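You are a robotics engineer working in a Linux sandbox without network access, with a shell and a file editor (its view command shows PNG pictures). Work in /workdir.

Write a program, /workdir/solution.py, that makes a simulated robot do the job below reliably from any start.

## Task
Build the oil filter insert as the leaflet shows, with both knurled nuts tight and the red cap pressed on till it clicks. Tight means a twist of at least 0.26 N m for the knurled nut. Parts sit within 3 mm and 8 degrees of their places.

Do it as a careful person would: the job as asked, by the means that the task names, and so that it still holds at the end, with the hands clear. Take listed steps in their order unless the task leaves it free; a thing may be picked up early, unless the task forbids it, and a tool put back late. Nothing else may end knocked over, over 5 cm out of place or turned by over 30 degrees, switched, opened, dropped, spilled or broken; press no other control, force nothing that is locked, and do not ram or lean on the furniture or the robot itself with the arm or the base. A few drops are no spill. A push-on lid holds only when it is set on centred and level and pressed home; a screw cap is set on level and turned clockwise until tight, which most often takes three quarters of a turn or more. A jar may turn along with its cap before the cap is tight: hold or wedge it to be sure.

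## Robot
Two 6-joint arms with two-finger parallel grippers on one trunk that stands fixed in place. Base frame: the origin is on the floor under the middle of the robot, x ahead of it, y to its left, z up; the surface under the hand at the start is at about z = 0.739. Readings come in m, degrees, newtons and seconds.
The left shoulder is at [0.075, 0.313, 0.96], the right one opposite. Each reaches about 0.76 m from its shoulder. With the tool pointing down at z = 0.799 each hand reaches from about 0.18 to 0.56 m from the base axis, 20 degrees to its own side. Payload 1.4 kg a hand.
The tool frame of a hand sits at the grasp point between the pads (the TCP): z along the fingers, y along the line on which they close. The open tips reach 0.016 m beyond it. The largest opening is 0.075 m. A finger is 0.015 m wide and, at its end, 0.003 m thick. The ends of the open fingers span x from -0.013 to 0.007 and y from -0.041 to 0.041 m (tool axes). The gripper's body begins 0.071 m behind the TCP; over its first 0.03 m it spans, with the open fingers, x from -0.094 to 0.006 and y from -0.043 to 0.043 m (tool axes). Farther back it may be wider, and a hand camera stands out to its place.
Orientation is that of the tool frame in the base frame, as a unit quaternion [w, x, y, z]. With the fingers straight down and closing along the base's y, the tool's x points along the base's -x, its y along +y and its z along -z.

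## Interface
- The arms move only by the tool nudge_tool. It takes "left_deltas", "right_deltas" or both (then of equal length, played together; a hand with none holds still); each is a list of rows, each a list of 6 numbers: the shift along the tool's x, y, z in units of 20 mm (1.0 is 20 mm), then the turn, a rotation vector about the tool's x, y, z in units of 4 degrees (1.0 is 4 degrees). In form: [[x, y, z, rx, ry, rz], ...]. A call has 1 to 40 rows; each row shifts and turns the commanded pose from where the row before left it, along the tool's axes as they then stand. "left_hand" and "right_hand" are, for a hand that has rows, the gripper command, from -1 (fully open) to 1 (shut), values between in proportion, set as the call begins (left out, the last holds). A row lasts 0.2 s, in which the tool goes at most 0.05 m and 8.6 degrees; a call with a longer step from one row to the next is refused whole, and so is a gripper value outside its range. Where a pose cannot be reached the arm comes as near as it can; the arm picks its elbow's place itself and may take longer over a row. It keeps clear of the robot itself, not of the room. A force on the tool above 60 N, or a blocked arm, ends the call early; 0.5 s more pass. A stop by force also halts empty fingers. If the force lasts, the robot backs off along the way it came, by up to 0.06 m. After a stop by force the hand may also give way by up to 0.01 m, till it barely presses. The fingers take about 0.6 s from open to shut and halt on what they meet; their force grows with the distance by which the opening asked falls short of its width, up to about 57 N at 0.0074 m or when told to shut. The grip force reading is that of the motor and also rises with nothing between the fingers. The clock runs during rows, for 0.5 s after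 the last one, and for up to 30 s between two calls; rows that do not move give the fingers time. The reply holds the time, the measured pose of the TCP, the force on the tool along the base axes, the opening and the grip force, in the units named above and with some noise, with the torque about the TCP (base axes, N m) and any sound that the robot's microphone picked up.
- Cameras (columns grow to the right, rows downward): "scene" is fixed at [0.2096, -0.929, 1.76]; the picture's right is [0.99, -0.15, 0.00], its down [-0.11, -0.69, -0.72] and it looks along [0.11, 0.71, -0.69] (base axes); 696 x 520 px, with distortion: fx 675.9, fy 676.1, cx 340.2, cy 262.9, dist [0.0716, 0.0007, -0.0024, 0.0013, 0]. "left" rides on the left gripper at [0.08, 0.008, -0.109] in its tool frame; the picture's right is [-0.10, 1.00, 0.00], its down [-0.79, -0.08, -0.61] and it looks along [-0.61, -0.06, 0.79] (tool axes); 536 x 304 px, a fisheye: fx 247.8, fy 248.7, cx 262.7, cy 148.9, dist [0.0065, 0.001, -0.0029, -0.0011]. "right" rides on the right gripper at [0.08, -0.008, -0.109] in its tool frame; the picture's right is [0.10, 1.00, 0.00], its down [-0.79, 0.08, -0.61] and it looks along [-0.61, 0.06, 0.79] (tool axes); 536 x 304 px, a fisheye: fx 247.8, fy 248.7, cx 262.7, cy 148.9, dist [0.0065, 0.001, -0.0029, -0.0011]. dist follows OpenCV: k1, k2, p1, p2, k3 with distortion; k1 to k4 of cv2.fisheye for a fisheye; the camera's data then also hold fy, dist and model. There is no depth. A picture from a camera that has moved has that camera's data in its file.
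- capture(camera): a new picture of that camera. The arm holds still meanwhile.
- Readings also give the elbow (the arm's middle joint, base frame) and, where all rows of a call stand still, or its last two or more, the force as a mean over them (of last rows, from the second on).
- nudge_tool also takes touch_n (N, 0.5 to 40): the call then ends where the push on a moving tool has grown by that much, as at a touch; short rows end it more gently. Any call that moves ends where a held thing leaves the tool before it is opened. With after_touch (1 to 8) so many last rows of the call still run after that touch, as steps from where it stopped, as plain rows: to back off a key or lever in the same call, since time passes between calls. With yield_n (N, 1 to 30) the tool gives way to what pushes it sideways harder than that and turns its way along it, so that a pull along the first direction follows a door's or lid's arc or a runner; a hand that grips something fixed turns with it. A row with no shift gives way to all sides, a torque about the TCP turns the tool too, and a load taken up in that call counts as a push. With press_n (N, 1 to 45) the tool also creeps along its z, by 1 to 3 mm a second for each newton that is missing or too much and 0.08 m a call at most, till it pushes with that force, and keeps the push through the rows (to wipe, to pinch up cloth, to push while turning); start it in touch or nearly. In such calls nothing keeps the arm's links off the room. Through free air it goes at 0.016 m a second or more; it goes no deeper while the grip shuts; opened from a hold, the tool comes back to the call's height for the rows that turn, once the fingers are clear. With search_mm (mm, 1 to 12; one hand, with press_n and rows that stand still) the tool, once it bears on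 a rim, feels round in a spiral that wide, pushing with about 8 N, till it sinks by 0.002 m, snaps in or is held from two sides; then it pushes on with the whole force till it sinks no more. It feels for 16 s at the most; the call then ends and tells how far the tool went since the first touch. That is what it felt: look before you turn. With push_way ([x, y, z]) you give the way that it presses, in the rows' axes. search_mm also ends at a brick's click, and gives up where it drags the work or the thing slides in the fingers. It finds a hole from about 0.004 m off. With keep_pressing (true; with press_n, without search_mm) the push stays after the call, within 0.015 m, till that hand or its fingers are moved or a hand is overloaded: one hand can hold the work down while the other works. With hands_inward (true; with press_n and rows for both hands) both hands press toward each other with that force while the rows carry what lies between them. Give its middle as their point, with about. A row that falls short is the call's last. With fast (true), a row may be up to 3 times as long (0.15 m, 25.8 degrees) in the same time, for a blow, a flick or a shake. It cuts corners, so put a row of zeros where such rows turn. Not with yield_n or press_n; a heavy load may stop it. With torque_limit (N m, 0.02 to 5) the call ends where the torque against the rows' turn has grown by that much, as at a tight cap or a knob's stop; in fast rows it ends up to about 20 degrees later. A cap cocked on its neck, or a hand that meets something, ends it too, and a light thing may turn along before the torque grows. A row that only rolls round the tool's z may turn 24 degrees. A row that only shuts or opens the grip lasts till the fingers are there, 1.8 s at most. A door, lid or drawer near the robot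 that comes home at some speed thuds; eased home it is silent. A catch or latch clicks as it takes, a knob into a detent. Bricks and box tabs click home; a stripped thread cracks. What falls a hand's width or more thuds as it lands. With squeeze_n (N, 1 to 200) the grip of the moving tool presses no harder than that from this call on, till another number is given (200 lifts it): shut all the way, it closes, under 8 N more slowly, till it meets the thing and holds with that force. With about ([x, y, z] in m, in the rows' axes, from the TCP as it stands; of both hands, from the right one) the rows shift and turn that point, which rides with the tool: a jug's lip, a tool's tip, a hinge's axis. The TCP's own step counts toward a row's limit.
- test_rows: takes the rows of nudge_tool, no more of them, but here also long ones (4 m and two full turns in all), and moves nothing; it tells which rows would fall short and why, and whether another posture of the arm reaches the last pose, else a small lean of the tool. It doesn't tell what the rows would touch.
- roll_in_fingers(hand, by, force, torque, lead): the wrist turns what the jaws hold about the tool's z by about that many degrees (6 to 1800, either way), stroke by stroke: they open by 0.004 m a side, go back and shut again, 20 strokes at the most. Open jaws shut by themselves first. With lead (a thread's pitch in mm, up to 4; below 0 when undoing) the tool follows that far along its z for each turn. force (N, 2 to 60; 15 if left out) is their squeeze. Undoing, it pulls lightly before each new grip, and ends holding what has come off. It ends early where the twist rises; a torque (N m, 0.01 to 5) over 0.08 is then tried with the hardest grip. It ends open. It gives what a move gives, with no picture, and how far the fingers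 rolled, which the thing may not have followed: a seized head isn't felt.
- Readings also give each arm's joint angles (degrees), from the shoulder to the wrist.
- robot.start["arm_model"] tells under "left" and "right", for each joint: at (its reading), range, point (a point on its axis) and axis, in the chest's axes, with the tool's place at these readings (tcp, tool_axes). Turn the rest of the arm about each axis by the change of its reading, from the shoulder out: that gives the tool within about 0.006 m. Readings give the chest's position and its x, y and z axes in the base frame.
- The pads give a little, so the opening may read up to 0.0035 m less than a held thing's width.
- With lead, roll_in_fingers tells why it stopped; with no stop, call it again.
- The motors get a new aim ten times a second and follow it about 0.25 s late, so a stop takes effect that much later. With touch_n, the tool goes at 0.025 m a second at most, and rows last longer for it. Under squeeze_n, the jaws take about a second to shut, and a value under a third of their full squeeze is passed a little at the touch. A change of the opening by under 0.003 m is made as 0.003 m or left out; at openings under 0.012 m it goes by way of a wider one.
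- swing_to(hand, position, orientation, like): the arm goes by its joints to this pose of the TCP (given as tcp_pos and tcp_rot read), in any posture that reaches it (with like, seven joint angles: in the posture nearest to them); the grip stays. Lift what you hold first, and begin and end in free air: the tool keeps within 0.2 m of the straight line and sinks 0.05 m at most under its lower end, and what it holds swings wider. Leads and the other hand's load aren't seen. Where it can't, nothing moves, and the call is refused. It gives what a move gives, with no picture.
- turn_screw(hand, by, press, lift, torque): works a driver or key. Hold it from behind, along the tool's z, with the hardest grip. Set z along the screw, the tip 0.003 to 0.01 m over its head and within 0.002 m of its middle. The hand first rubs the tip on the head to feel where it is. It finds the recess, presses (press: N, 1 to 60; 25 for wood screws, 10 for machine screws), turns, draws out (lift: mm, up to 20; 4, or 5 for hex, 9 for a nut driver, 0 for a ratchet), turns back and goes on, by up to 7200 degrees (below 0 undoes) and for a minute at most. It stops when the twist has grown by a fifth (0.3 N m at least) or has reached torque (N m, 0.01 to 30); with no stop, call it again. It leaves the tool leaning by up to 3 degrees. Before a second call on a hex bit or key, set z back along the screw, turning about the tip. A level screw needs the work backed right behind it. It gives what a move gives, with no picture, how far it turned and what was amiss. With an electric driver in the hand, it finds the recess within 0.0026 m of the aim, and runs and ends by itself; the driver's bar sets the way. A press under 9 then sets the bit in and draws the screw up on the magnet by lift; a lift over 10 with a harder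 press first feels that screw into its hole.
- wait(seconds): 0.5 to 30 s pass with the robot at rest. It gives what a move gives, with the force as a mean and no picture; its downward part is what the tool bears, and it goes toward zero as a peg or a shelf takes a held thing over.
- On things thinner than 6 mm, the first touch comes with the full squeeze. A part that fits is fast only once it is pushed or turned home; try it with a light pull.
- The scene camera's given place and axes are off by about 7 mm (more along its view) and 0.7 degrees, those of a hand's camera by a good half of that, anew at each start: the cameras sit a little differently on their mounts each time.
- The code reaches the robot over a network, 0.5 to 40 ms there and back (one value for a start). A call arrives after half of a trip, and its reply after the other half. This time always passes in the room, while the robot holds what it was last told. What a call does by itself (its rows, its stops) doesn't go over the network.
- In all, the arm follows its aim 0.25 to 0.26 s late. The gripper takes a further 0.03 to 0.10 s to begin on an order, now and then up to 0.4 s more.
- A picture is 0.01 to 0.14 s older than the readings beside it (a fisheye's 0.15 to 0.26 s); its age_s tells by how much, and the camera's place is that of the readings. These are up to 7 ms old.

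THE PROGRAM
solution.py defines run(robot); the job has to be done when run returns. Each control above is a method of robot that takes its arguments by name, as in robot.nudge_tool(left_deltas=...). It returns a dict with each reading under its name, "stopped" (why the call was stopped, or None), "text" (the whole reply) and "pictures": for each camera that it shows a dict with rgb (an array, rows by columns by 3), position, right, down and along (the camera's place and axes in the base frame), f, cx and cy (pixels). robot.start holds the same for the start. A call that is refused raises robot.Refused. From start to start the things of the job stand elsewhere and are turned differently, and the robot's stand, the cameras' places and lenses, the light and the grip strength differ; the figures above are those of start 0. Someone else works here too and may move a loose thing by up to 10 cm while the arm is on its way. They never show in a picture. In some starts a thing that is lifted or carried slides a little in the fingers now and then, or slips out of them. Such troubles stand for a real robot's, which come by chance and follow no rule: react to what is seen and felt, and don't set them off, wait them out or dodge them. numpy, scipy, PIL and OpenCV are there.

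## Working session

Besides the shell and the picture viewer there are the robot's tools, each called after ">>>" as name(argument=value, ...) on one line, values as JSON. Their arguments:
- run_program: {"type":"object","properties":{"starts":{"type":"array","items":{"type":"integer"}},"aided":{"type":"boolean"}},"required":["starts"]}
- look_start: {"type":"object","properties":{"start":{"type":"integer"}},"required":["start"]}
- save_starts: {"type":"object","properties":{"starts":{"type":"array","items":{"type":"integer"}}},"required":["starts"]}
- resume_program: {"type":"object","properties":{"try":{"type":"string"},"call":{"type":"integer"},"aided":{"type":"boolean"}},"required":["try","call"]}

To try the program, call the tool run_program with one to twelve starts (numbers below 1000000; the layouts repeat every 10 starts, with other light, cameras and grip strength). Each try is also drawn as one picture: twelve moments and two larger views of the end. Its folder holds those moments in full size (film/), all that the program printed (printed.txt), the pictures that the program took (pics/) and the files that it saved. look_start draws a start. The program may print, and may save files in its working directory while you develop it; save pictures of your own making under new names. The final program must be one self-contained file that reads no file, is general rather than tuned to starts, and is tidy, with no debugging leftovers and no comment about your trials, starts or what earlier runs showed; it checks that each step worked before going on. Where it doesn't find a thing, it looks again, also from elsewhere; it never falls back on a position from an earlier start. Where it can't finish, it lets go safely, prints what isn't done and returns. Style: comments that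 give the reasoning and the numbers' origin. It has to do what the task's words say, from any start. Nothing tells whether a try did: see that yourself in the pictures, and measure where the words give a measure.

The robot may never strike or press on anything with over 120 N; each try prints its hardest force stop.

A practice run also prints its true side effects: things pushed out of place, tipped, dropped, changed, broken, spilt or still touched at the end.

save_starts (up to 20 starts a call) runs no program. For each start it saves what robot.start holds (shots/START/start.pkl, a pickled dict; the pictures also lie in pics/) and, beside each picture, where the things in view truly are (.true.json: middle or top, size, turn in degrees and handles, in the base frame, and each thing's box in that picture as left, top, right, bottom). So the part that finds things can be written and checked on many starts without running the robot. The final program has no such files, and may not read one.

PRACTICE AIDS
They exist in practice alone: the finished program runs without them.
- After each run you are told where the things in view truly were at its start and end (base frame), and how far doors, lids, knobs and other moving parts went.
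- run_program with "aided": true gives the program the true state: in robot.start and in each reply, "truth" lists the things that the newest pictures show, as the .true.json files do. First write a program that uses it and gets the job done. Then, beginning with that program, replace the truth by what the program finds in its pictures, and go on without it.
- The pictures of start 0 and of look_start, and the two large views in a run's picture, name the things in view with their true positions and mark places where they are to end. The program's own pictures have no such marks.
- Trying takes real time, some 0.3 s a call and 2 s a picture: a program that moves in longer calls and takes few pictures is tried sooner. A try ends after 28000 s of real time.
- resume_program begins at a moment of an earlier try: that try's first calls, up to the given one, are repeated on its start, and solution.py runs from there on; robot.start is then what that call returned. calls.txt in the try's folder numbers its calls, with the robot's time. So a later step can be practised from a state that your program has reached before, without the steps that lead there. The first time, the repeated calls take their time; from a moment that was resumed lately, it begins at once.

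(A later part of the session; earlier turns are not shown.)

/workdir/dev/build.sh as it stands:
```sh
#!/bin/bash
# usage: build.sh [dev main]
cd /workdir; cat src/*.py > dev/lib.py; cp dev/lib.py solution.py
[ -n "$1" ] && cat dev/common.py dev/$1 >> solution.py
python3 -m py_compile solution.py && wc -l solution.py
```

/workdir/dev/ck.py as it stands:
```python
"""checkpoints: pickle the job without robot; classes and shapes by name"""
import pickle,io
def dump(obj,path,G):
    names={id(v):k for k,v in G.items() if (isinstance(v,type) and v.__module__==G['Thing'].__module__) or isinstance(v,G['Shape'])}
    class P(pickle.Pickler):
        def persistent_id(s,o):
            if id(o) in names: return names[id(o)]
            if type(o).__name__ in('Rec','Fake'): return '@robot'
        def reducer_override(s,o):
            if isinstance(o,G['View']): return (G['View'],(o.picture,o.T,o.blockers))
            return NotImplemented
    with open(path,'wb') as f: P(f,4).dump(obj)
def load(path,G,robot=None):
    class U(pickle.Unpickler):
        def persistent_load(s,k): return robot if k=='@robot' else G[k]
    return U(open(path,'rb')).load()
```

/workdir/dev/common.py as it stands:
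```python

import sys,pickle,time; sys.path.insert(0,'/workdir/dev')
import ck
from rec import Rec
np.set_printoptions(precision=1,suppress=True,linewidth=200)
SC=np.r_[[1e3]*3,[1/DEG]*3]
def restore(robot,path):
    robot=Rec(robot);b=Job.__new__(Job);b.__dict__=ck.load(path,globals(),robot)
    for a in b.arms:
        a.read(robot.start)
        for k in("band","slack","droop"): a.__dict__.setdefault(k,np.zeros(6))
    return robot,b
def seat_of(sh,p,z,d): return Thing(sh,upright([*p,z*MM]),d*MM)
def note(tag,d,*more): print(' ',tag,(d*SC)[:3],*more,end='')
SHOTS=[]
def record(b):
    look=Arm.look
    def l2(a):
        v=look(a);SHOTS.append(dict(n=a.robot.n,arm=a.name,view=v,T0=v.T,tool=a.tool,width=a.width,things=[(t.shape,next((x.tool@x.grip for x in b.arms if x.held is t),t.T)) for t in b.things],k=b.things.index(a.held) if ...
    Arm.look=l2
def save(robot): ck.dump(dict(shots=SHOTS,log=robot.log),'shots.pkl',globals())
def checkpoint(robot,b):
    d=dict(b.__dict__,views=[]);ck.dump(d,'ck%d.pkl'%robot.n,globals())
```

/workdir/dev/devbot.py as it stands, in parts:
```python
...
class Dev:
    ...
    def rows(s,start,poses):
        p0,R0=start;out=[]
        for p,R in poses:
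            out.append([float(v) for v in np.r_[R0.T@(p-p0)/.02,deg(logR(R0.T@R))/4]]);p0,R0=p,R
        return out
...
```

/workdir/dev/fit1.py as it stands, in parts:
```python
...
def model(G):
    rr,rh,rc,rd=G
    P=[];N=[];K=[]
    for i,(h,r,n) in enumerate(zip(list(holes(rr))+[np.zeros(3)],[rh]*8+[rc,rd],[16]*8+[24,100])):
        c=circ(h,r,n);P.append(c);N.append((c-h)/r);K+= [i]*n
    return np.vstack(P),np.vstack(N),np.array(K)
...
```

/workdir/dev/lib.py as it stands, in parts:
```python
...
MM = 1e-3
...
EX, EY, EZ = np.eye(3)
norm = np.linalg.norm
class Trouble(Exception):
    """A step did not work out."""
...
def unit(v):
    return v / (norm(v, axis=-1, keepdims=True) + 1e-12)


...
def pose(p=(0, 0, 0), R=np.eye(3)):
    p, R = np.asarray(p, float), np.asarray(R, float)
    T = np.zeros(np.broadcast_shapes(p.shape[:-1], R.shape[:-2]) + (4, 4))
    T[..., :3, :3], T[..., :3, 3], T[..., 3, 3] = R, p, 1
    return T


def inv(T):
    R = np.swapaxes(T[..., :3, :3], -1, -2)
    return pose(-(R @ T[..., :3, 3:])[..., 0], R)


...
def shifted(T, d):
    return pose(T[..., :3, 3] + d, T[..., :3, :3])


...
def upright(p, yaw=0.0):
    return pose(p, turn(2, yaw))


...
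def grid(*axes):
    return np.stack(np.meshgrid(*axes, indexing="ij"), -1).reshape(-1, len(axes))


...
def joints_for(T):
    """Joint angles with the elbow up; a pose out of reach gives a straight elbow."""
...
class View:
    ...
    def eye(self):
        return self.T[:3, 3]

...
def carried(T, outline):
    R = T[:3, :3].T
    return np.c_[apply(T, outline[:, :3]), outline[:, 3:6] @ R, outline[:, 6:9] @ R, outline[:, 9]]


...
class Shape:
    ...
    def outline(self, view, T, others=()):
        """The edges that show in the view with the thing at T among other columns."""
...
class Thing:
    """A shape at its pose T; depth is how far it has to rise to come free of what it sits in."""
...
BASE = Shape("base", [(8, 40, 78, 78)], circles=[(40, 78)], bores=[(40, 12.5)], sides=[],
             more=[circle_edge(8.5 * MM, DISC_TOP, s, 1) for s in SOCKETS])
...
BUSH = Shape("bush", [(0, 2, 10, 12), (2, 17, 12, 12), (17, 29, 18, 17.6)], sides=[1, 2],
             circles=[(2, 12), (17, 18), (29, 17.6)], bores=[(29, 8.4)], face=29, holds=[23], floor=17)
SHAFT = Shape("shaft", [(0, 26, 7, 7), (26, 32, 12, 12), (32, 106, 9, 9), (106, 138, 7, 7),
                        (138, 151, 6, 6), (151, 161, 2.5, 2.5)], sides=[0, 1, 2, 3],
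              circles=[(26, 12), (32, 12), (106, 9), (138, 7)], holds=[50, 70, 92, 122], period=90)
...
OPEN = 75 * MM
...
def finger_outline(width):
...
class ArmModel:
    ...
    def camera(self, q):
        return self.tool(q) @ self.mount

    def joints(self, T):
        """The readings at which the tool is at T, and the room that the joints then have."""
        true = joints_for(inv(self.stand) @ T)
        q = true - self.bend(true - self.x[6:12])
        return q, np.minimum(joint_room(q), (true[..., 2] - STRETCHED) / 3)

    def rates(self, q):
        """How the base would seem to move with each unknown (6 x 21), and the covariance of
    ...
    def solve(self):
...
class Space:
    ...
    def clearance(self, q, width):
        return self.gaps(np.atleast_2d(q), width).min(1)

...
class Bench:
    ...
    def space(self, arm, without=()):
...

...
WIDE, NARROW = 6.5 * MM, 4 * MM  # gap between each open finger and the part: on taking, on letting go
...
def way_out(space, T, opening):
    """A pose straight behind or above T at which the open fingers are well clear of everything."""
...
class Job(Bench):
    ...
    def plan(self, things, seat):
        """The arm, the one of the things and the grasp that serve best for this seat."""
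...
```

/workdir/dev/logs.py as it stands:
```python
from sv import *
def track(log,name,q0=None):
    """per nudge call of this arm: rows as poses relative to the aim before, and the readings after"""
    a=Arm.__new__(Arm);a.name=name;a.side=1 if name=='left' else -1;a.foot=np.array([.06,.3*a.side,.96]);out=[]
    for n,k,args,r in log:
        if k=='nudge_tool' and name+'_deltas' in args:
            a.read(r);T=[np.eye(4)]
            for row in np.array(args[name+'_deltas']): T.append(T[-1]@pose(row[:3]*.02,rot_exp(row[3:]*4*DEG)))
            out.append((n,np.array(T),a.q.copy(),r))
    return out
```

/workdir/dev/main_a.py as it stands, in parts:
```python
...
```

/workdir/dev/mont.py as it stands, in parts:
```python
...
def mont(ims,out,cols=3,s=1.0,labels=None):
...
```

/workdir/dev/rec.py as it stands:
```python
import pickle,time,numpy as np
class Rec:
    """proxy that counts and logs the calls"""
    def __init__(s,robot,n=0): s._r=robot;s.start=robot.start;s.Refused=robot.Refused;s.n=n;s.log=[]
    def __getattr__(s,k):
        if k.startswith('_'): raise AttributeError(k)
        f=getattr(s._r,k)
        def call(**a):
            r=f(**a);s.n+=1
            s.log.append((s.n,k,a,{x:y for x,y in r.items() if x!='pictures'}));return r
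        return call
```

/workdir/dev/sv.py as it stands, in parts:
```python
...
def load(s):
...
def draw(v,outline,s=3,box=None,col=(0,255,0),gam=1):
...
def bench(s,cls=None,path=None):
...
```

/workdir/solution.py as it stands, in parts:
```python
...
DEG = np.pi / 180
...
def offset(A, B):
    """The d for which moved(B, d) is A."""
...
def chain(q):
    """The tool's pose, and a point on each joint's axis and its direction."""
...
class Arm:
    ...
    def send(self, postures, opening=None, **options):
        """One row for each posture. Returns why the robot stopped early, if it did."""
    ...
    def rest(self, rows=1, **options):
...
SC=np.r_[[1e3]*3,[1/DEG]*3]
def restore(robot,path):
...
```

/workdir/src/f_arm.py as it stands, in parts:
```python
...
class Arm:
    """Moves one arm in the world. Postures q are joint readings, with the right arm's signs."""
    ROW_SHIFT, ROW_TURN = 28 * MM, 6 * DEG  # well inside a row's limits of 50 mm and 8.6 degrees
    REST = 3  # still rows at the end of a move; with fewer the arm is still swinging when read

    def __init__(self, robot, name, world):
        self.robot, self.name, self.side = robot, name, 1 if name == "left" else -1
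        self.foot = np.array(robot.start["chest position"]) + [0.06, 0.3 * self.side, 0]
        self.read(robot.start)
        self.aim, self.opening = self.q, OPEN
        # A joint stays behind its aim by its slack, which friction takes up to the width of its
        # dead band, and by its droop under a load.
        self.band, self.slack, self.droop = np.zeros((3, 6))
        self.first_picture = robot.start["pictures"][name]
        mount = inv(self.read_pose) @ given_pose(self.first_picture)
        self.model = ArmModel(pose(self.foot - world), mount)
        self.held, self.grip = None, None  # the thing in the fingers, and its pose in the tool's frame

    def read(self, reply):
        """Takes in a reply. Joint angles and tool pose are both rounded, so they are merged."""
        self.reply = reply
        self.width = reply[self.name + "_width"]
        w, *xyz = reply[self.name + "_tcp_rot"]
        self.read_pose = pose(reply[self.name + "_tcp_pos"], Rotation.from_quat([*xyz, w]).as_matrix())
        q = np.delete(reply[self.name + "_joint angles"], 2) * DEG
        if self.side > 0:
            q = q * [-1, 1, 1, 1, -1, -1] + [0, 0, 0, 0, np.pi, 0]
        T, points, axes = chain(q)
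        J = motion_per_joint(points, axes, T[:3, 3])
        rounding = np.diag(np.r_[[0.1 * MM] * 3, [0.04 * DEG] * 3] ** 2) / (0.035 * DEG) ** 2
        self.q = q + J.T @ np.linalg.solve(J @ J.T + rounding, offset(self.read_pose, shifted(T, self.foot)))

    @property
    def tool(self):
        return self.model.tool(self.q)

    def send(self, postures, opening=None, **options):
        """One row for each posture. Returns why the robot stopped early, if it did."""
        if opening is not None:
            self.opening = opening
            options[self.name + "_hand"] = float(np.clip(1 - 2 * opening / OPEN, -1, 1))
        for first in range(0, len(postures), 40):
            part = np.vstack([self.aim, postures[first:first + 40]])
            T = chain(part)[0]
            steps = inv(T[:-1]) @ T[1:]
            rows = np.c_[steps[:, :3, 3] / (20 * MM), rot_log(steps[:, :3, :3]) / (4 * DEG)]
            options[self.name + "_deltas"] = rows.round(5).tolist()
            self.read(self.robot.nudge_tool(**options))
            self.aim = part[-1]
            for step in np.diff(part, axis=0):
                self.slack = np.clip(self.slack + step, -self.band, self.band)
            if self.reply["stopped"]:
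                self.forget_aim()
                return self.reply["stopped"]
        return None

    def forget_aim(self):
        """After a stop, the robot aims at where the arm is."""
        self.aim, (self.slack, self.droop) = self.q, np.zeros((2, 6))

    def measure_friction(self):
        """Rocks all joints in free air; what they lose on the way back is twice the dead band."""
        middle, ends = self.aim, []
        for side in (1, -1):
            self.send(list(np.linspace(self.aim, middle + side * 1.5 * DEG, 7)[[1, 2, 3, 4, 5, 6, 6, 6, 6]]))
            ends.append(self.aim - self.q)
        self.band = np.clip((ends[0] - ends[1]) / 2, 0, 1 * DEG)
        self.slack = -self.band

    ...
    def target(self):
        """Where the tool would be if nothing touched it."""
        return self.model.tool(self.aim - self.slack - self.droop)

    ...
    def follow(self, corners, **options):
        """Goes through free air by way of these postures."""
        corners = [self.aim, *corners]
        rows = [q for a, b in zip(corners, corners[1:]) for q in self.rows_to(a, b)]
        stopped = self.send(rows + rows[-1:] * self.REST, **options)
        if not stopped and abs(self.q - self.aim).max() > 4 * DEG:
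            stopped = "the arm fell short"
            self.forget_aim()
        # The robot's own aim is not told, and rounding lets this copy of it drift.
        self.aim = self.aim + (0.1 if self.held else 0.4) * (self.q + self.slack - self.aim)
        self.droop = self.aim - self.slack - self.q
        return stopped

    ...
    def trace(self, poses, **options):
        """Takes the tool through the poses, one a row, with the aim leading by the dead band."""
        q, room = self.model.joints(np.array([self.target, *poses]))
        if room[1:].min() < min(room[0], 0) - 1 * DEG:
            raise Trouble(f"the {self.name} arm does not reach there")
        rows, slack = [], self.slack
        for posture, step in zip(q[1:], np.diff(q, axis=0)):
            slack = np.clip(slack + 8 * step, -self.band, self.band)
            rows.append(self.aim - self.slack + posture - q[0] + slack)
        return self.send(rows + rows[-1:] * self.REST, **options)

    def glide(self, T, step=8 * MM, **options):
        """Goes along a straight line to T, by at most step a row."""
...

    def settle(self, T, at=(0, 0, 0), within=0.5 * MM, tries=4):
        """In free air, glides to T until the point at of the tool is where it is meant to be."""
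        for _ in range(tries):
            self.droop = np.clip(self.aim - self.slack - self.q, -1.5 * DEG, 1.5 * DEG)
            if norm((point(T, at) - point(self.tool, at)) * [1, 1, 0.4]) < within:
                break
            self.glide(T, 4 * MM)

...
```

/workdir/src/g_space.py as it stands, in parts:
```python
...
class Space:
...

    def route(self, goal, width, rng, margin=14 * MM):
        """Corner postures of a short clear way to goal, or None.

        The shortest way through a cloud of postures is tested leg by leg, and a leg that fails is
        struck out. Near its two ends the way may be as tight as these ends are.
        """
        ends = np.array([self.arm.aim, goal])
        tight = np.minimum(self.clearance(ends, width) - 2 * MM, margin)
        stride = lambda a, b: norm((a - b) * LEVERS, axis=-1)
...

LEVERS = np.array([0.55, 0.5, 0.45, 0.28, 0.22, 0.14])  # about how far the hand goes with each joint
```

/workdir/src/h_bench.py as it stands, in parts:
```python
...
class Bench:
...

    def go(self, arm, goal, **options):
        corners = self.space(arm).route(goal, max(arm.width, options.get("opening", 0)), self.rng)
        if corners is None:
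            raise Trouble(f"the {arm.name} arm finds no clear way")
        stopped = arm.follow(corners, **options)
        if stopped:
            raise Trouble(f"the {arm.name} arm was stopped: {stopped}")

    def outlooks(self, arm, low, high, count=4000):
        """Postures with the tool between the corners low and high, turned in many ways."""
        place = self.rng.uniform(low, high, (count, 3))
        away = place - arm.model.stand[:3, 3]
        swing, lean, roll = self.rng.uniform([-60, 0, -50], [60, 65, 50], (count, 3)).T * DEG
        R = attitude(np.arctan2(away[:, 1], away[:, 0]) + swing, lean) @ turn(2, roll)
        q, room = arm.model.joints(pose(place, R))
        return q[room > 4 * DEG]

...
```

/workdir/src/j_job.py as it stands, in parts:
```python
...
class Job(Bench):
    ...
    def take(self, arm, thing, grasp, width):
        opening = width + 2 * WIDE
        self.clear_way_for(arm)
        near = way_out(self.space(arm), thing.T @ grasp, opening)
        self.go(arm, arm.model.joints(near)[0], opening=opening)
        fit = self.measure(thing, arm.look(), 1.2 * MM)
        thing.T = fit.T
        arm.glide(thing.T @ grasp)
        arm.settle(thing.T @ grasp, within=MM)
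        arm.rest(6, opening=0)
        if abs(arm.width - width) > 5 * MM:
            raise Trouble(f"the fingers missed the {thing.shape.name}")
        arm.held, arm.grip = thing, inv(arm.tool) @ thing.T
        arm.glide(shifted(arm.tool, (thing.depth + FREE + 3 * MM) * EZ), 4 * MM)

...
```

View /workdir/tmp/m.png

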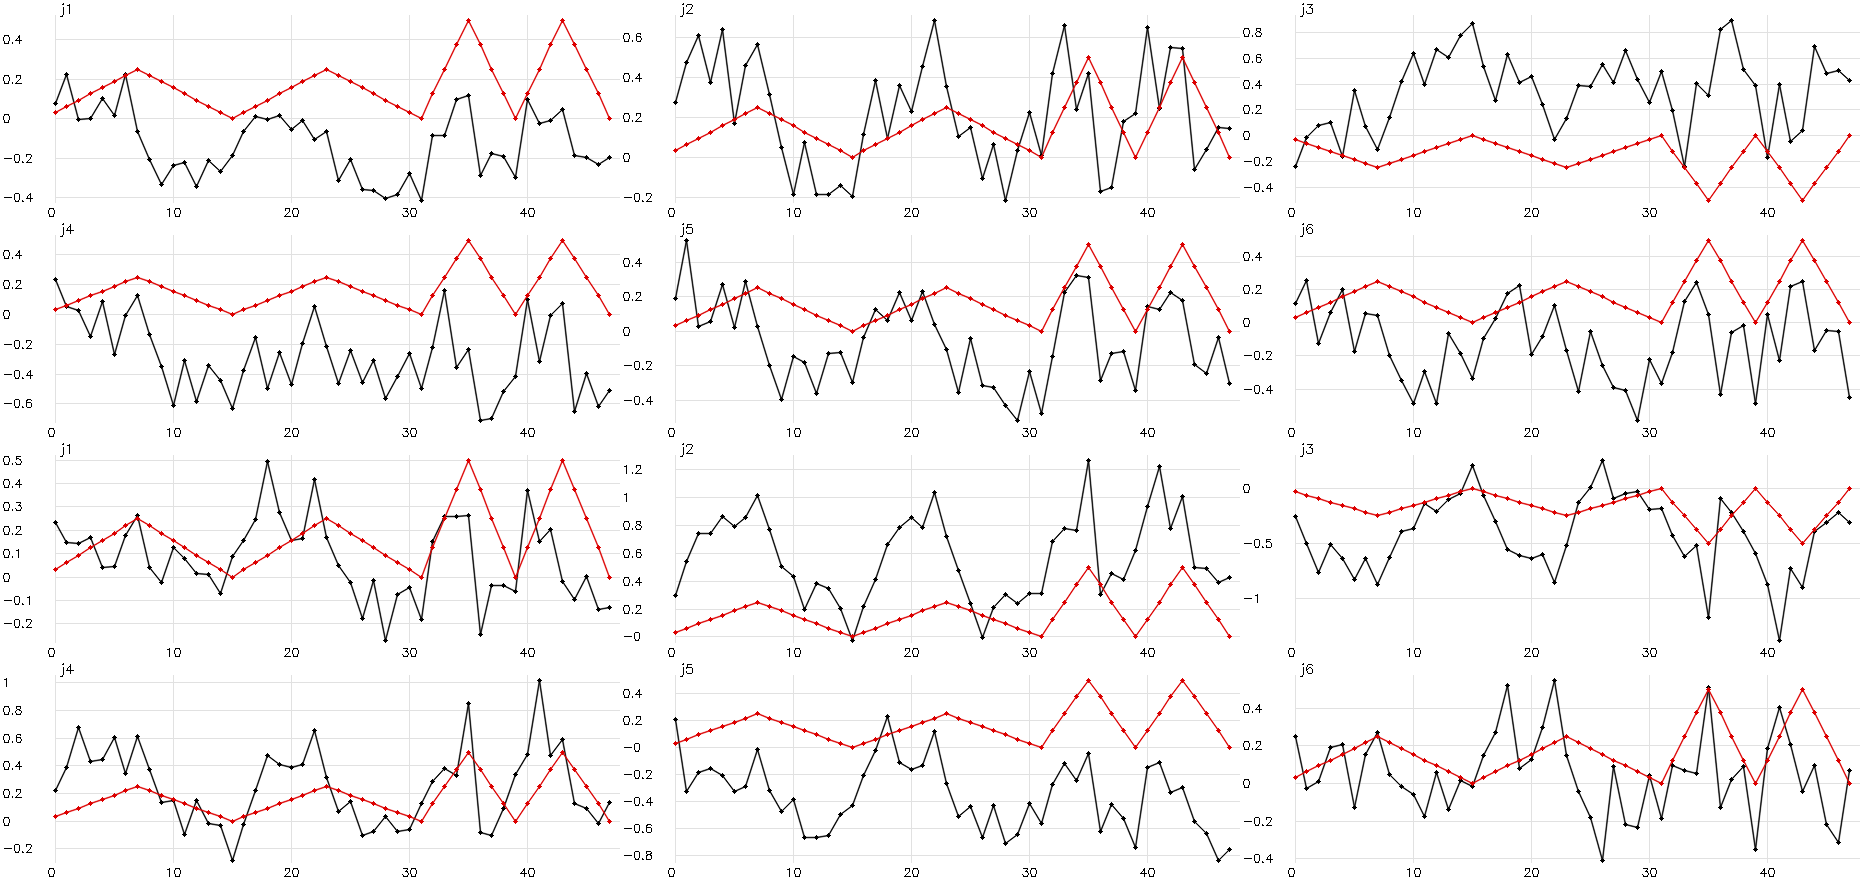

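```bash
cd /workdir; cat > dev/main_b.py <<'E'
def run(robot):
    robot,b=restore(robot,'/workdir/tmp/ck4.pkl');a=b.arms[0];np.set_printoptions(precision=2)
    for name,fr,extra in (('still3',[1]*4,0),('still6',[1]*7,0),('decay',[.6,.85,.95,.99,1,1,1],0),('decay0',[.6,.85,.95,.99,.998,1],0),('even',[*np.arange(1,9)/8,1,1,1],0),('extra',[1]*4,1)):
        R=[]
        for sg in (1,-1):
            D=[]
            for k in range(8):
                a.send([a.aim+f*sg*.5*DEG*np.array([1,1,-1,1,1,1]) for f in fr])
                if extra: a.rest(2)
                D.append(offset(chain(a.aim)[0],chain(a.q)[0])*SC)
            R+=list(np.array(D[1:])-np.mean(D[1:],0))
        print(name,np.std(R,0))
E
dev/build.sh main_b.py; grep -n "def run" -A25 runs/008_start0/solution.py | cut -c1-220
```

```text
1435 solution.py
993:def run(robot):
994-    import sys,pickle,time; sys.path.insert(0,'/workdir/dev')
995-    from rec import Rec
996-    np.set_printoptions(precision=2,suppress=True,linewidth=200)
997-    robot=Rec(robot);b=Bench(robot);t=time.process_time()
998-    try: b.get_ready()
999-    finally:
1000-        print('cpu',time.process_time()-t,'views',len(b.views),[len(a.model.sightings) for a in b.arms])
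1001-        pickle.dump(dict(views=[(v.picture,v.T,v.blockers) for v in b.views],models=[a.model.__dict__ for a in b.arms],log=robot.log,truth=robot.start.get('truth')),open('survey.pkl','wb'))
```

>>> resume_program(try="009_start4", call=96, aided=true)

```text
start 4: the program ran to its end; ended at 396 s after 112 calls; force stops 0; side effects: none; picture: runs/014_start4/film.png
truly, at the start (base frame, m): filter candle middle [0.325, 0.239, 0.807], turned -107.0 degrees; filter candle middle [0.378, 0.223, 0.807], turned -107.0 degrees; filter candle middle [0.308, 0.186, 0.807], turned -107.0 degrees; filter candle middle [0.362, 0.169, 0.807], turned -107.0 degrees; filter candle middle [0.452, -0.162, 0.807], turned -92.0 degrees; filter candle middle [0.508, -0.164, 0.807], turned -92.0 degrees; filter candle middle [0.45, -0.218, 0.807], turned -92.0 degrees; filter candle middle [0.506, -0.22, 0.807], turned -92.0 degrees; distance tube middle [0.415, 0.426, 0.818], turned -75.0 degrees; distance tube middle [0.444, 0.314, 0.818], turned -75.0 degrees; bronze bush middle [0.561, 0.118, 0.75], turned -82.0 degrees; drive shaft middle [0.43, 0.37, 0.822], turned -75.0 degrees; top plate middle [0.439, -0.354, 0.747], turned -99.0 degrees; gear wheel middle [0.305, -0.095, 0.743], turned -133.0 degrees; retaining cap middle [0.326, 0.014, 0.743], turned -164.0 degrees; knurled nut middle [0.303, -0.349, 0.744], turned 39.0 degrees
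truly, at the end (base frame, m): filter candle middle [0.325, 0.239, 0.807], turned -107.0 degrees; filter candle middle [0.378, 0.223, 0.807], turned -107.0 degrees; filter candle middle [0.308, 0.186, 0.807], turned -107.0 degrees; filter candle middle [0.362, 0.169, 0.807], turned -107.0 degrees; filter candle middle [0.452, -0.162, 0.807], turned -92.0 degrees; filter candle middle [0.508, -0.164, 0.807], turned -92.0 degrees; filter candle middle [0.45, -0.218, 0.807], turned -92.0 degrees; filter candle middle [0.506, -0.22, 0.807], turned -92.0 degrees; distance tube middle [0.415, 0.426, 0.818], turned -75.0 degrees; distance tube middle [0.444, 0.314, 0.818], turned -75.0 degrees; bronze bush middle [0.561, 0.118, 0.75], turned -82.0 degrees; drive shaft middle [0.43, 0.37, 0.822], turned -75.0 degrees; top plate middle [0.439, -0.354, 0.747], turned -99.0 degrees; gear wheel middle [0.305, -0.095, 0.743], turned -133.0 degrees; retaining cap middle [0.326, 0.014, 0.743], turned -164.0 degrees; knurled nut middle [0.303, -0.349, 0.744], turned 39.0 degrees
still3 [0.28 0.26 0.44 0.14 0.12 0.14]
still6 [0.25 0.27 0.36 0.07 0.12 0.14]
decay [0.34 0.35 0.5  0.13 0.1  0.14]
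decay0 [0.31 0.46 0.25 0.12 0.15 0.15]
even [0.32 0.39 0.58 0.13 0.12 0.13]
extra [0.38 0.21 0.31 0.1  0.1  0.14]
```

```bash
cd /workdir; python3 - <<'E'
s=open('src/f_arm.py').read()
a=s.index("    def measure_friction");b=s.index("    @property\n    def target")
s=s[:a]+s[b:]
s=s.replace("self.band, self.slack, self.droop = np.zeros((3, 6))","self.slack, self.droop = np.zeros((2, 6))").replace("self.band","self.BAND")
s=s.replace("    REST = 3 ","    BAND = np.array([0.12, 0.3, 0.2, 0.17, 0.17, 0.15]) * DEG  # half the aim's travel that a joint loses on turning back\n    REST = 3 ")
s=s.replace("within=0.5 * MM, tries=4","within=0.7 * MM, tries=4")
open('src/f_arm.py','w').write(s)
E
dev/build.sh; cd dev; cat > t25.py <<'E'
from sv import *
import glob
d=ck.load('../runs/011_start4/shots.pkl',vars(lib));ims=[]
for s in d['shots']:
    sh,T=[x for x in s['things'] if x[0] is BUSH][0];v=s['view'];print(s['n'],(inv(s['tool'])@T)[:3,3]*1e3,offset(v.T,s['T0'])*SC);v.T=s['T0']
    ims.append(draw(v,np.vstack([sh.outline(v,T),carried(s['tool'],finger_outline(s['width'])),BASE.outline(v,np.eye(4))[:0 if len(ims)<2 else 999]]),3,(220,200),gam=.7))
mont(ims,'../tmp/m.png')
b=bench(0,Job,glob.glob('../runs/011_start4/ck*')[0]);S=lambda sh,p,z,d:Thing(sh,upright([*p,z*MM]),d*MM)
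arm,th,g,w=b.plan([t for t in b.things if t.shape is SHAFT],S(SHAFT,(0,0),26,26));sp=b.space(arm);near=way_out(sp,th.T@g,w+2*WIDE)
print(arm.width,sp.clearance(np.array([arm.aim,arm.model.joints(near)[0]]),arm.width)*1e3,offset(near,th.T@g)*SC,arm.tool[:3,3]*1e3)
E
python3 t25.py
```

```text
1392 solution.py
103 [24.03 -1.1  81.89] [0. 0. 0. 0. 0. 0.]
112 [ 8.45  1.61 34.41] [0. 0. 0. 0. 0. 0.]
115 [ 7.6  -0.29 34.98] [-0.44 -1.41 -0.41 -0.01 -0.07 -0.18]
0.045 [15.42 22.19] [-36.78  -2.4   25.81   0.     0.     0.  ] [ -0.67  -5.36 137.58]
```

View /workdir/tmp/m.png

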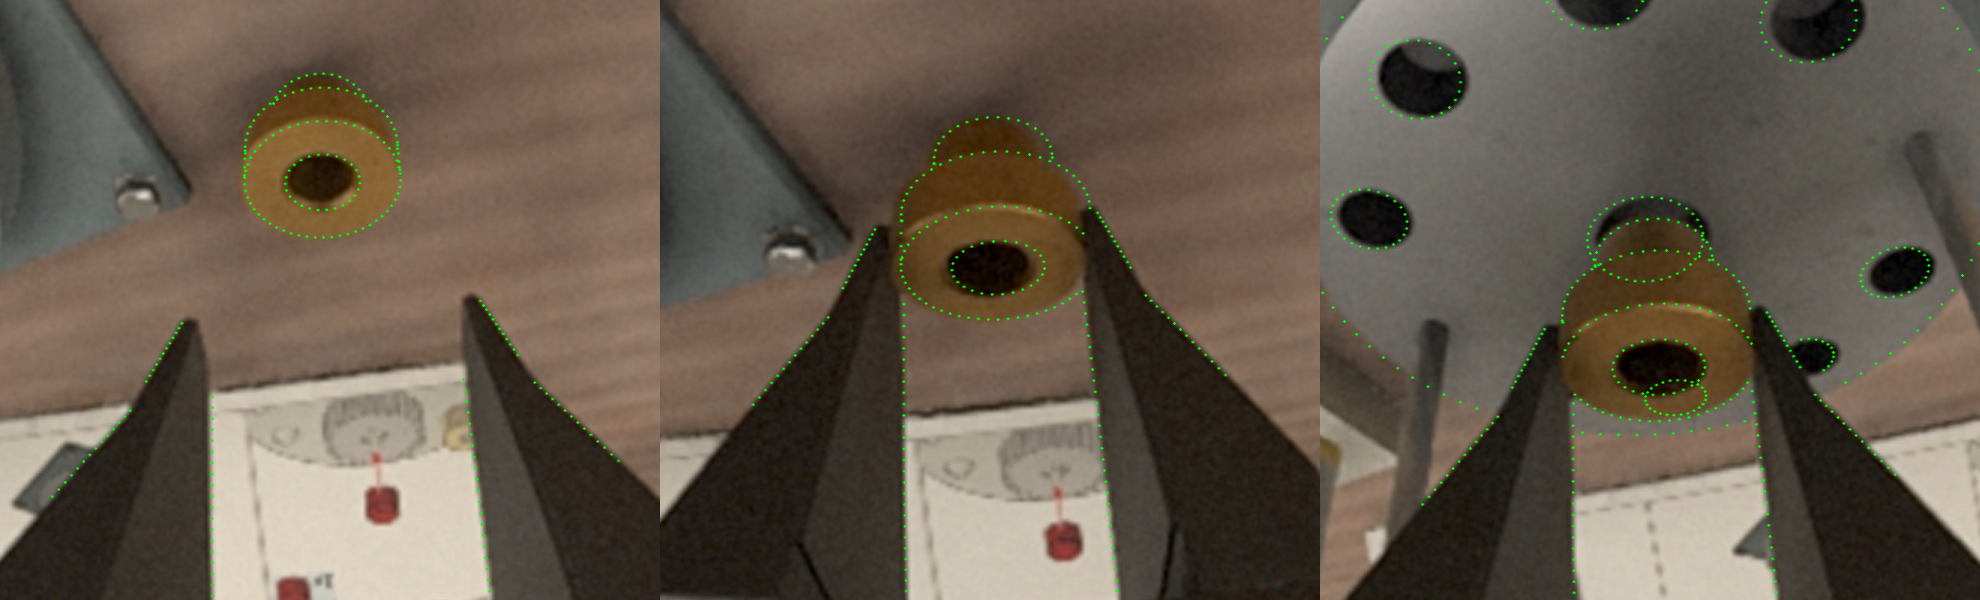

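```bash
cd /workdir/dev; cat > t26.py <<'E'
from logs import *
for s in range(10):
    V,M,W,tr,d=load(s)
    for m,name in zip(M,('left','right')):
        t=track(d['log'],name);rows=[]
        for q,seen,H,g in m.sightings:
            n,T,qq,r=min(t,key=lambda x:norm(x[2]-q));Q=joints_for(chain(qq)[0]@inv(T[-1])@T);p=np.zeros(6)
            for st in np.diff(Q,axis=0): p=np.clip(p+st,-.4*DEG,.4*DEG)
            rows.append(p/(.4*DEG))
        res=[]
        for sig in (1e-6,.3*DEG):
            A=np.diag(np.r_[m.SPREAD,[sig]*6]**-2);b=A@np.r_[m.x,np.zeros(6)];m.trim=np.zeros(6);L=[]
            for (q,seen,H,g),p in zip(m.sightings,rows):
                J,play=m.rates(q);J=np.c_[J,J[:,6:12]*p];soft=np.linalg.inv(np.eye(6)+H@play);pull=soft@(H@offset(m.camera(q)@seen,np.eye(4))+g);A+=J.T@soft@H@J;b+=J.T@pull;L.append((J,soft@H,pull))
            x=-np.linalg.solve(A,b);res.append(np.std([m.PLAY**2*J[:,6:12].T@(pu+SH@J@x) for J,SH,pu in L],0)/DEG)
        print(s,name[0],len(rows),'lash',x[21:]/DEG,'res',res[0],res[1])
E
python3 t26.py
```

```text
0 l 12 lash [-0.11  0.01  0.02  0.03 -0.05 -0.04] res [0.04 0.03 0.02 0.02 0.03 0.03] [0.02 0.02 0.01 0.02 0.03 0.02]
0 r 12 lash [-0.1  -0.08 -0.07 -0.04 -0.02 -0.03] res [0.05 0.03 0.02 0.02 0.04 0.03] [0.03 0.02 0.01 0.01 0.03 0.02]
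1 l 10 lash [-0.14 -0.07 -0.06  0.01 -0.16 -0.09] res [0.05 0.03 0.01 0.02 0.04 0.04] [0.02 0.02 0.01 0.02 0.02 0.03]
1 r 11 lash [-0.12  0.03  0.04  0.   -0.1  -0.02] res [0.07 0.02 0.01 0.02 0.04 0.03] [0.03 0.01 0.02 0.02 0.02 0.03]
2 l 13 lash [-0.08 -0.02 -0.01 -0.01 -0.07 -0.06] res [0.05 0.03 0.02 0.02 0.04 0.03] [0.03 0.02 0.01 0.01 0.03 0.02]
2 r 13 lash [-0.07  0.08  0.05 -0.01 -0.06  0.  ] res [0.05 0.04 0.02 0.02 0.04 0.03] [0.03 0.03 0.01 0.02 0.03 0.02]
3 l 10 lash [-0.13  0.    0.    0.02 -0.13  0.01] res [0.06 0.03 0.01 0.02 0.04 0.04] [0.02 0.02 0.01 0.01 0.02 0.02]
3 r 13 lash [-0.16 -0.09 -0.02  0.01 -0.03 -0.05] res [0.08 0.03 0.02 0.02 0.05 0.04] [0.03 0.02 0.01 0.02 0.02 0.02]
4 l 14 lash [-0.12 -0.04 -0.03 -0.04 -0.05 -0.02] res [0.07 0.02 0.02 0.02 0.04 0.03] [0.02 0.02 0.02 0.02 0.03 0.02]
4 r 12 lash [-0.12 -0.01 -0.   -0.02 -0.04 -0.05] res [0.08 0.02 0.02 0.02 0.06 0.04] [0.03 0.01 0.02 0.02 0.04 0.03]
5 l 12 lash [-0.13 -0.01  0.    0.02 -0.01 -0.09] res [0.06 0.02 0.01 0.01 0.05 0.03] [0.02 0.02 0.01 0.01 0.03 0.02]
5 r 13 lash [-0.14 -0.05 -0.03 -0.02 -0.05 -0.03] res [0.07 0.03 0.02 0.02 0.06 0.04] [0.03 0.02 0.02 0.02 0.03 0.02]
6 l 11 lash [-0.14  0.04  0.02 -0.03 -0.12 -0.08] res [0.08 0.02 0.01 0.02 0.05 0.05] [0.03 0.02 0.02 0.02 0.03 0.03]
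6 r 11 lash [-0.15 -0.08 -0.08  0.   -0.04 -0.09] res [0.07 0.03 0.02 0.02 0.05 0.04] [0.04 0.03 0.02 0.02 0.04 0.03]
7 l 12 lash [-0.09  0.04  0.05 -0.03 -0.05 -0.03] res [0.05 0.02 0.02 0.02 0.05 0.03] [0.03 0.02 0.02 0.02 0.04 0.03]
7 r 13 lash [-0.12 -0.03 -0.01 -0.05 -0.07 -0.02] res [0.06 0.03 0.01 0.02 0.04 0.04] [0.03 0.02 0.01 0.01 0.02 0.03]
8 l 13 lash [-0.1  -0.03 -0.03  0.01 -0.1  -0.04] res [0.05 0.02 0.02 0.02 0.04 0.03] [0.02 0.01 0.01 0.01 0.03 0.02]
8 r 12 lash [-0.08  0.01 -0.02 -0.06 -0.06 -0.04] res [0.06 0.03 0.01 0.02 0.04 0.04] [0.03 0.03 0.01 0.01 0.03 0.03]
9 l 10 lash [-0.08  0.04  0.07 -0.01 -0.09 -0.  ] res [0.04 0.02 0.01 0.02 0.02 0.02] [0.03 0.02 0.01 0.02 0.02 0.01]
9 r 13 lash [-0.09 -0.01 -0.01  0.01 -0.06 -0.03] res [0.06 0.03 0.02 0.03 0.06 0.04] [0.03 0.03 0.01 0.02 0.05 0.03]
```

```bash
cd /workdir; python3 - <<'E'
s=open('src/f_arm.py').read()
s=s.replace('''    BAND = np.array([0.12, 0.3, 0.2, 0.17, 0.17, 0.15]) * DEG  # half the aim's travel that a joint loses on turning back
''','''    # Friction lets a motor trail its aim by up to SLACK, and its gears let the link trail the
    # motor by up to LASH. Both were measured by moving the joints to and fro.
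    SLACK = np.array([0.12, 0.3, 0.2, 0.17, 0.17, 0.15]) * DEG
    LASH = np.array([0.115, 0, 0, 0, 0.07, 0.04]) * DEG
''')
s=s.replace('''        self.read(robot.start)
        self.aim, self.opening = self.q, OPEN
        # A joint stays behind its aim by its slack, which friction takes up to the width of its
        # dead band, and by its droop under a load.
        self.slack, self.droop = np.zeros((2, 6))
''','''        self.lash, self.opening = np.zeros(6), OPEN
        self.read(robot.start)
        self.forget_aim()
''')
s=s.replace("        self.q = q + J.T","        self.motors = q + J.T")
s=s.replace('''    @property
    def tool(self):''','''    @property
    def q(self):
        return self.motors - self.lash

    @property
    def lead(self):
        return self.slack + self.lash

    @property
    def tool(self):''')
s=s.replace('''            self.read(self.robot.nudge_tool(**options))
            self.aim = part[-1]
            for step in np.diff(part, axis=0):
                self.slack = np.clip(self.slack + step, -self.BAND, self.BAND)
''','''            before = self.motors
            self.read(self.robot.nudge_tool(**options))
            self.take_up(part, before)
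''')
s=s.replace('''    def forget_aim(self):''','''    def take_up(self, aims, before):
        """Keeps track of slack and lash along a path of aims, which moved the motors from before."""
        path = []
        for aim in aims[1:]:
            self.aim, self.slack = aim, np.clip(self.slack + aim - self.aim, -self.SLACK, self.SLACK)
            path.append(aim - self.slack)
        for step in np.diff([before, *(path - path[-1] + self.motors)], axis=0):
            self.lash = np.clip(self.lash + step, -self.LASH, self.LASH)

    def forget_aim(self):''')
s=s.replace("self.aim, (self.slack, self.droop) = self.q,","self.aim, (self.slack, self.droop) = self.motors,")
s=s.replace("self.aim - self.slack - self.droop","self.aim - self.lead - self.droop").replace("(self.q + self.slack - self.aim)","(self.q + self.lead - self.aim)").replace("self.aim - self.slack - self.q","self.aim - self.lead - self.q")
s=s.replace('''        rows, slack = [], self.slack
''','''        rows, lead, most = [], self.lead, self.SLACK + self.LASH
''').replace('''            slack = np.clip(slack + 8 * step, -self.BAND, self.BAND)
            rows.append(self.aim - self.slack + posture - q[0] + slack)''','''            lead = np.clip(lead + 8 * step, -most, most)
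            rows.append(self.aim - self.lead + posture - q[0] + lead)''')
open('src/f_arm.py','w').write(s)

s=open('src/g_space.py').read()
a=s.index("    def route(self");b=s.index("LEVERS = ")
s=s[:a]+'''    def route(self, goal, width, rng):
        """Corner postures of a short clear way to goal, as wide as can be had, or None."""
        ends = np.array([self.arm.q, goal])
        for count, margin in ((0, 14), (150, 14), (600, 12), (600, 8), (1500, 5)):
            way = self.way_among(ends, self.cloud(ends, count, rng), width, margin * MM)
            if way:
                return way
        return None

    def cloud(self, ends, count, rng):
        """Postures straight above and behind the two ends, and count more about the way between."""
        T = self.arm.model.tool(ends[0] + np.outer(rng.uniform(-0.3, 1.3, count + 1).clip(0, 1), ends[1] - ends[0]))
        size = rng.uniform(0.15, 1, (len(T), 1))
        shift = rng.uniform([-0.16, -0.1, -0.03], [0.03, 0.1, 0.22], (len(T), 3)) * size
        swing = Rotation.from_rotvec(rng.normal([0, -0.2, 0], [0.2, 0.3, 0.4], (len(T), 3)) * size)
        poses = [*pose(T[:, :3, 3] + shift, swing.as_matrix() @ T[:, :3, :3])]
        for T in self.arm.model.tool(ends):
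            backward = -unit(T[:3, 2] * [1, 1, 0])
            poses += [shifted(T, (up * EZ + back * backward) * MM)
                      for up, back in grid([0, 20, 45, 80, 130], [0, 20, 50, 100])]
        q, room = self.arm.model.joints(np.array(poses))
        return q[room > 1 * DEG]

    def way_among(self, ends, cloud, width, margin):
        """The shortest way through the cloud is tested leg by leg, and a leg that fails is struck
        out. Near its two ends the way may be as tight as these ends are."""
        tight = self.clearance(ends, width) - 2 * MM
        stride = lambda a, b: norm((a - b) * LEVERS, axis=-1)

        def clear(q):
            return self.clearance(q, width) >= np.minimum((tight + 0.1 * stride(q[:, None], ends)).min(1), margin)

        nodes = np.vstack([ends, cloud[clear(cloud)]])
        cost = stride(nodes[:, None], nodes) + 0.05  # each corner costs as much as 5 cm
        passed = set()
        for _ in range(len(cloud)):
            before = dijkstra(cost, indices=1, return_predecessors=True)[1]
            way = [0]
            while before[way[-1]] >= 0:
                way.append(before[way[-1]])
            if way[-1] != 1:
                break
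            for a, b in zip(way, way[1:]):
                leg = np.linspace(nodes[a], nodes[b], int(cost[a, b] / (10 * MM)))
                if (a, b) not in passed and not (clear(leg[::5]).all() and clear(leg).all()):
                    cost[a, b] = cost[b, a] = 0  # no leg
                    break
                passed.add((a, b))
            else:
                return list(nodes[way[1:]])
        return None


'''+s[b:]
open('src/g_space.py','w').write(s)
s=open('src/h_bench.py').read()
a=s.index("    def go(self");b=s.index("    def outlooks")
s=s[:a]+'''    def go(self, arm, goal, opening=None):
        """Takes the arm to a posture. The fingers change to opening at whichever end has room."""
        space = self.space(arm)
        early = opening if opening and space.clearance(arm.q, opening) > 10 * MM else None
        corners = space.route(goal, early or arm.width, self.rng)
        if corners is None:
            raise Trouble(f"the {arm.name} arm finds no clear way")
        stopped = arm.follow(corners, opening=early)
        if stopped:
            raise Trouble(f"the {arm.name} arm was stopped: {stopped}")
        if opening != early:
            arm.rest(3, opening=opening)

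'''+s[b:]
open('src/h_bench.py','w').write(s)
s=open('src/j_job.py').read()
s=s.replace('''        arm.glide(shifted(arm.tool, (thing.depth''','''        arm.grip[1, 3] = 0
        arm.glide(shifted(arm.tool, (thing.depth''')
open('src/j_job.py','w').write(s)
E
sed -i 's/for k in("band","slack","droop")/for k in("lash","slack","droop")/' dev/common.py; sed -i '/measure_friction/d' dev/main_a.py; dev/build.sh main_a.py
```

```text
1457 solution.py
```

>>> resume_program(try="009_start4", call=96, aided=true)

```text
start 4: the program crashed; ended at 243 s after 20 calls; force stops 0; side effects: none; picture: runs/015_start4/film.png
truly, at the start (base frame, m): filter candle middle [0.325, 0.239, 0.807], turned -107.0 degrees; filter candle middle [0.378, 0.223, 0.807], turned -107.0 degrees; filter candle middle [0.308, 0.186, 0.807], turned -107.0 degrees; filter candle middle [0.362, 0.169, 0.807], turned -107.0 degrees; filter candle middle [0.452, -0.162, 0.807], turned -92.0 degrees; filter candle middle [0.508, -0.164, 0.807], turned -92.0 degrees; filter candle middle [0.45, -0.218, 0.807], turned -92.0 degrees; filter candle middle [0.506, -0.22, 0.807], turned -92.0 degrees; distance tube middle [0.415, 0.426, 0.818], turned -75.0 degrees; distance tube middle [0.444, 0.314, 0.818], turned -75.0 degrees; bronze bush middle [0.561, 0.118, 0.75], turned -82.0 degrees; drive shaft middle [0.43, 0.37, 0.822], turned -75.0 degrees; top plate middle [0.439, -0.354, 0.747], turned -99.0 degrees; gear wheel middle [0.305, -0.095, 0.743], turned -133.0 degrees; retaining cap middle [0.326, 0.014, 0.743], turned -164.0 degrees; knurled nut middle [0.303, -0.349, 0.744], turned 39.0 degrees
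truly, at the end (base frame, m): filter candle middle [0.325, 0.239, 0.807], turned -107.0 degrees; filter candle middle [0.378, 0.223, 0.807], turned -107.0 degrees; filter candle middle [0.308, 0.186, 0.807], turned -107.0 degrees; filter candle middle [0.362, 0.169, 0.807], turned -107.0 degrees; filter candle middle [0.452, -0.162, 0.807], turned -92.0 degrees; filter candle middle [0.508, -0.164, 0.807], turned -92.0 degrees; filter candle middle [0.45, -0.218, 0.807], turned -92.0 degrees; filter candle middle [0.506, -0.22, 0.807], turned -92.0 degrees; distance tube middle [0.415, 0.426, 0.818], turned -75.0 degrees; distance tube middle [0.444, 0.314, 0.818], turned -75.0 degrees; bronze bush middle [0.477, -0.004, 0.773], turned -86.0 degrees; drive shaft middle [0.43, 0.37, 0.822], turned -75.0 degrees; top plate middle [0.439, -0.354, 0.747], turned -99.0 degrees; gear wheel middle [0.305, -0.095, 0.743], turned -133.0 degrees; retaining cap middle [0.326, 0.014, 0.743], turned -164.0 degrees; knurled nut middle [0.303, -0.349, 0.744], turned 39.0 degrees
103 bush l 20  grip [-1.2 -0.2  0.8] 73  hover [ 0.4 -0.  19.9]  in [0.4 0.4 9.1]  home [ 0.6 -0.1  0. ] [-2.7, 2.9, 0.4]
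Traceback (most recent call last):
  File "solution.py", line 1454, in run
    b.take(arm,th,g,w);g0=arm.grip;print(robot.n,th.shape.name,arm.name[0],'%.0f'%(180-lean_of(g)/DEG),end='')
    ~~~~~~^^^^^^^^^^^^
  File "solution.py", line 1362, in take
    self.go(arm, arm.model.joints(near)[0], opening=opening)
    ~~~~~~~^^^^^^^^^^^^^^^^^^^^^^^^^^^^^^^^^^^^^^^^^^^^^^^^^
  File "solution.py", line 1096, in go
    raise Trouble(f"the {arm.name} arm finds no clear way")
<run_path>.Trouble: the left arm finds no clear way
```

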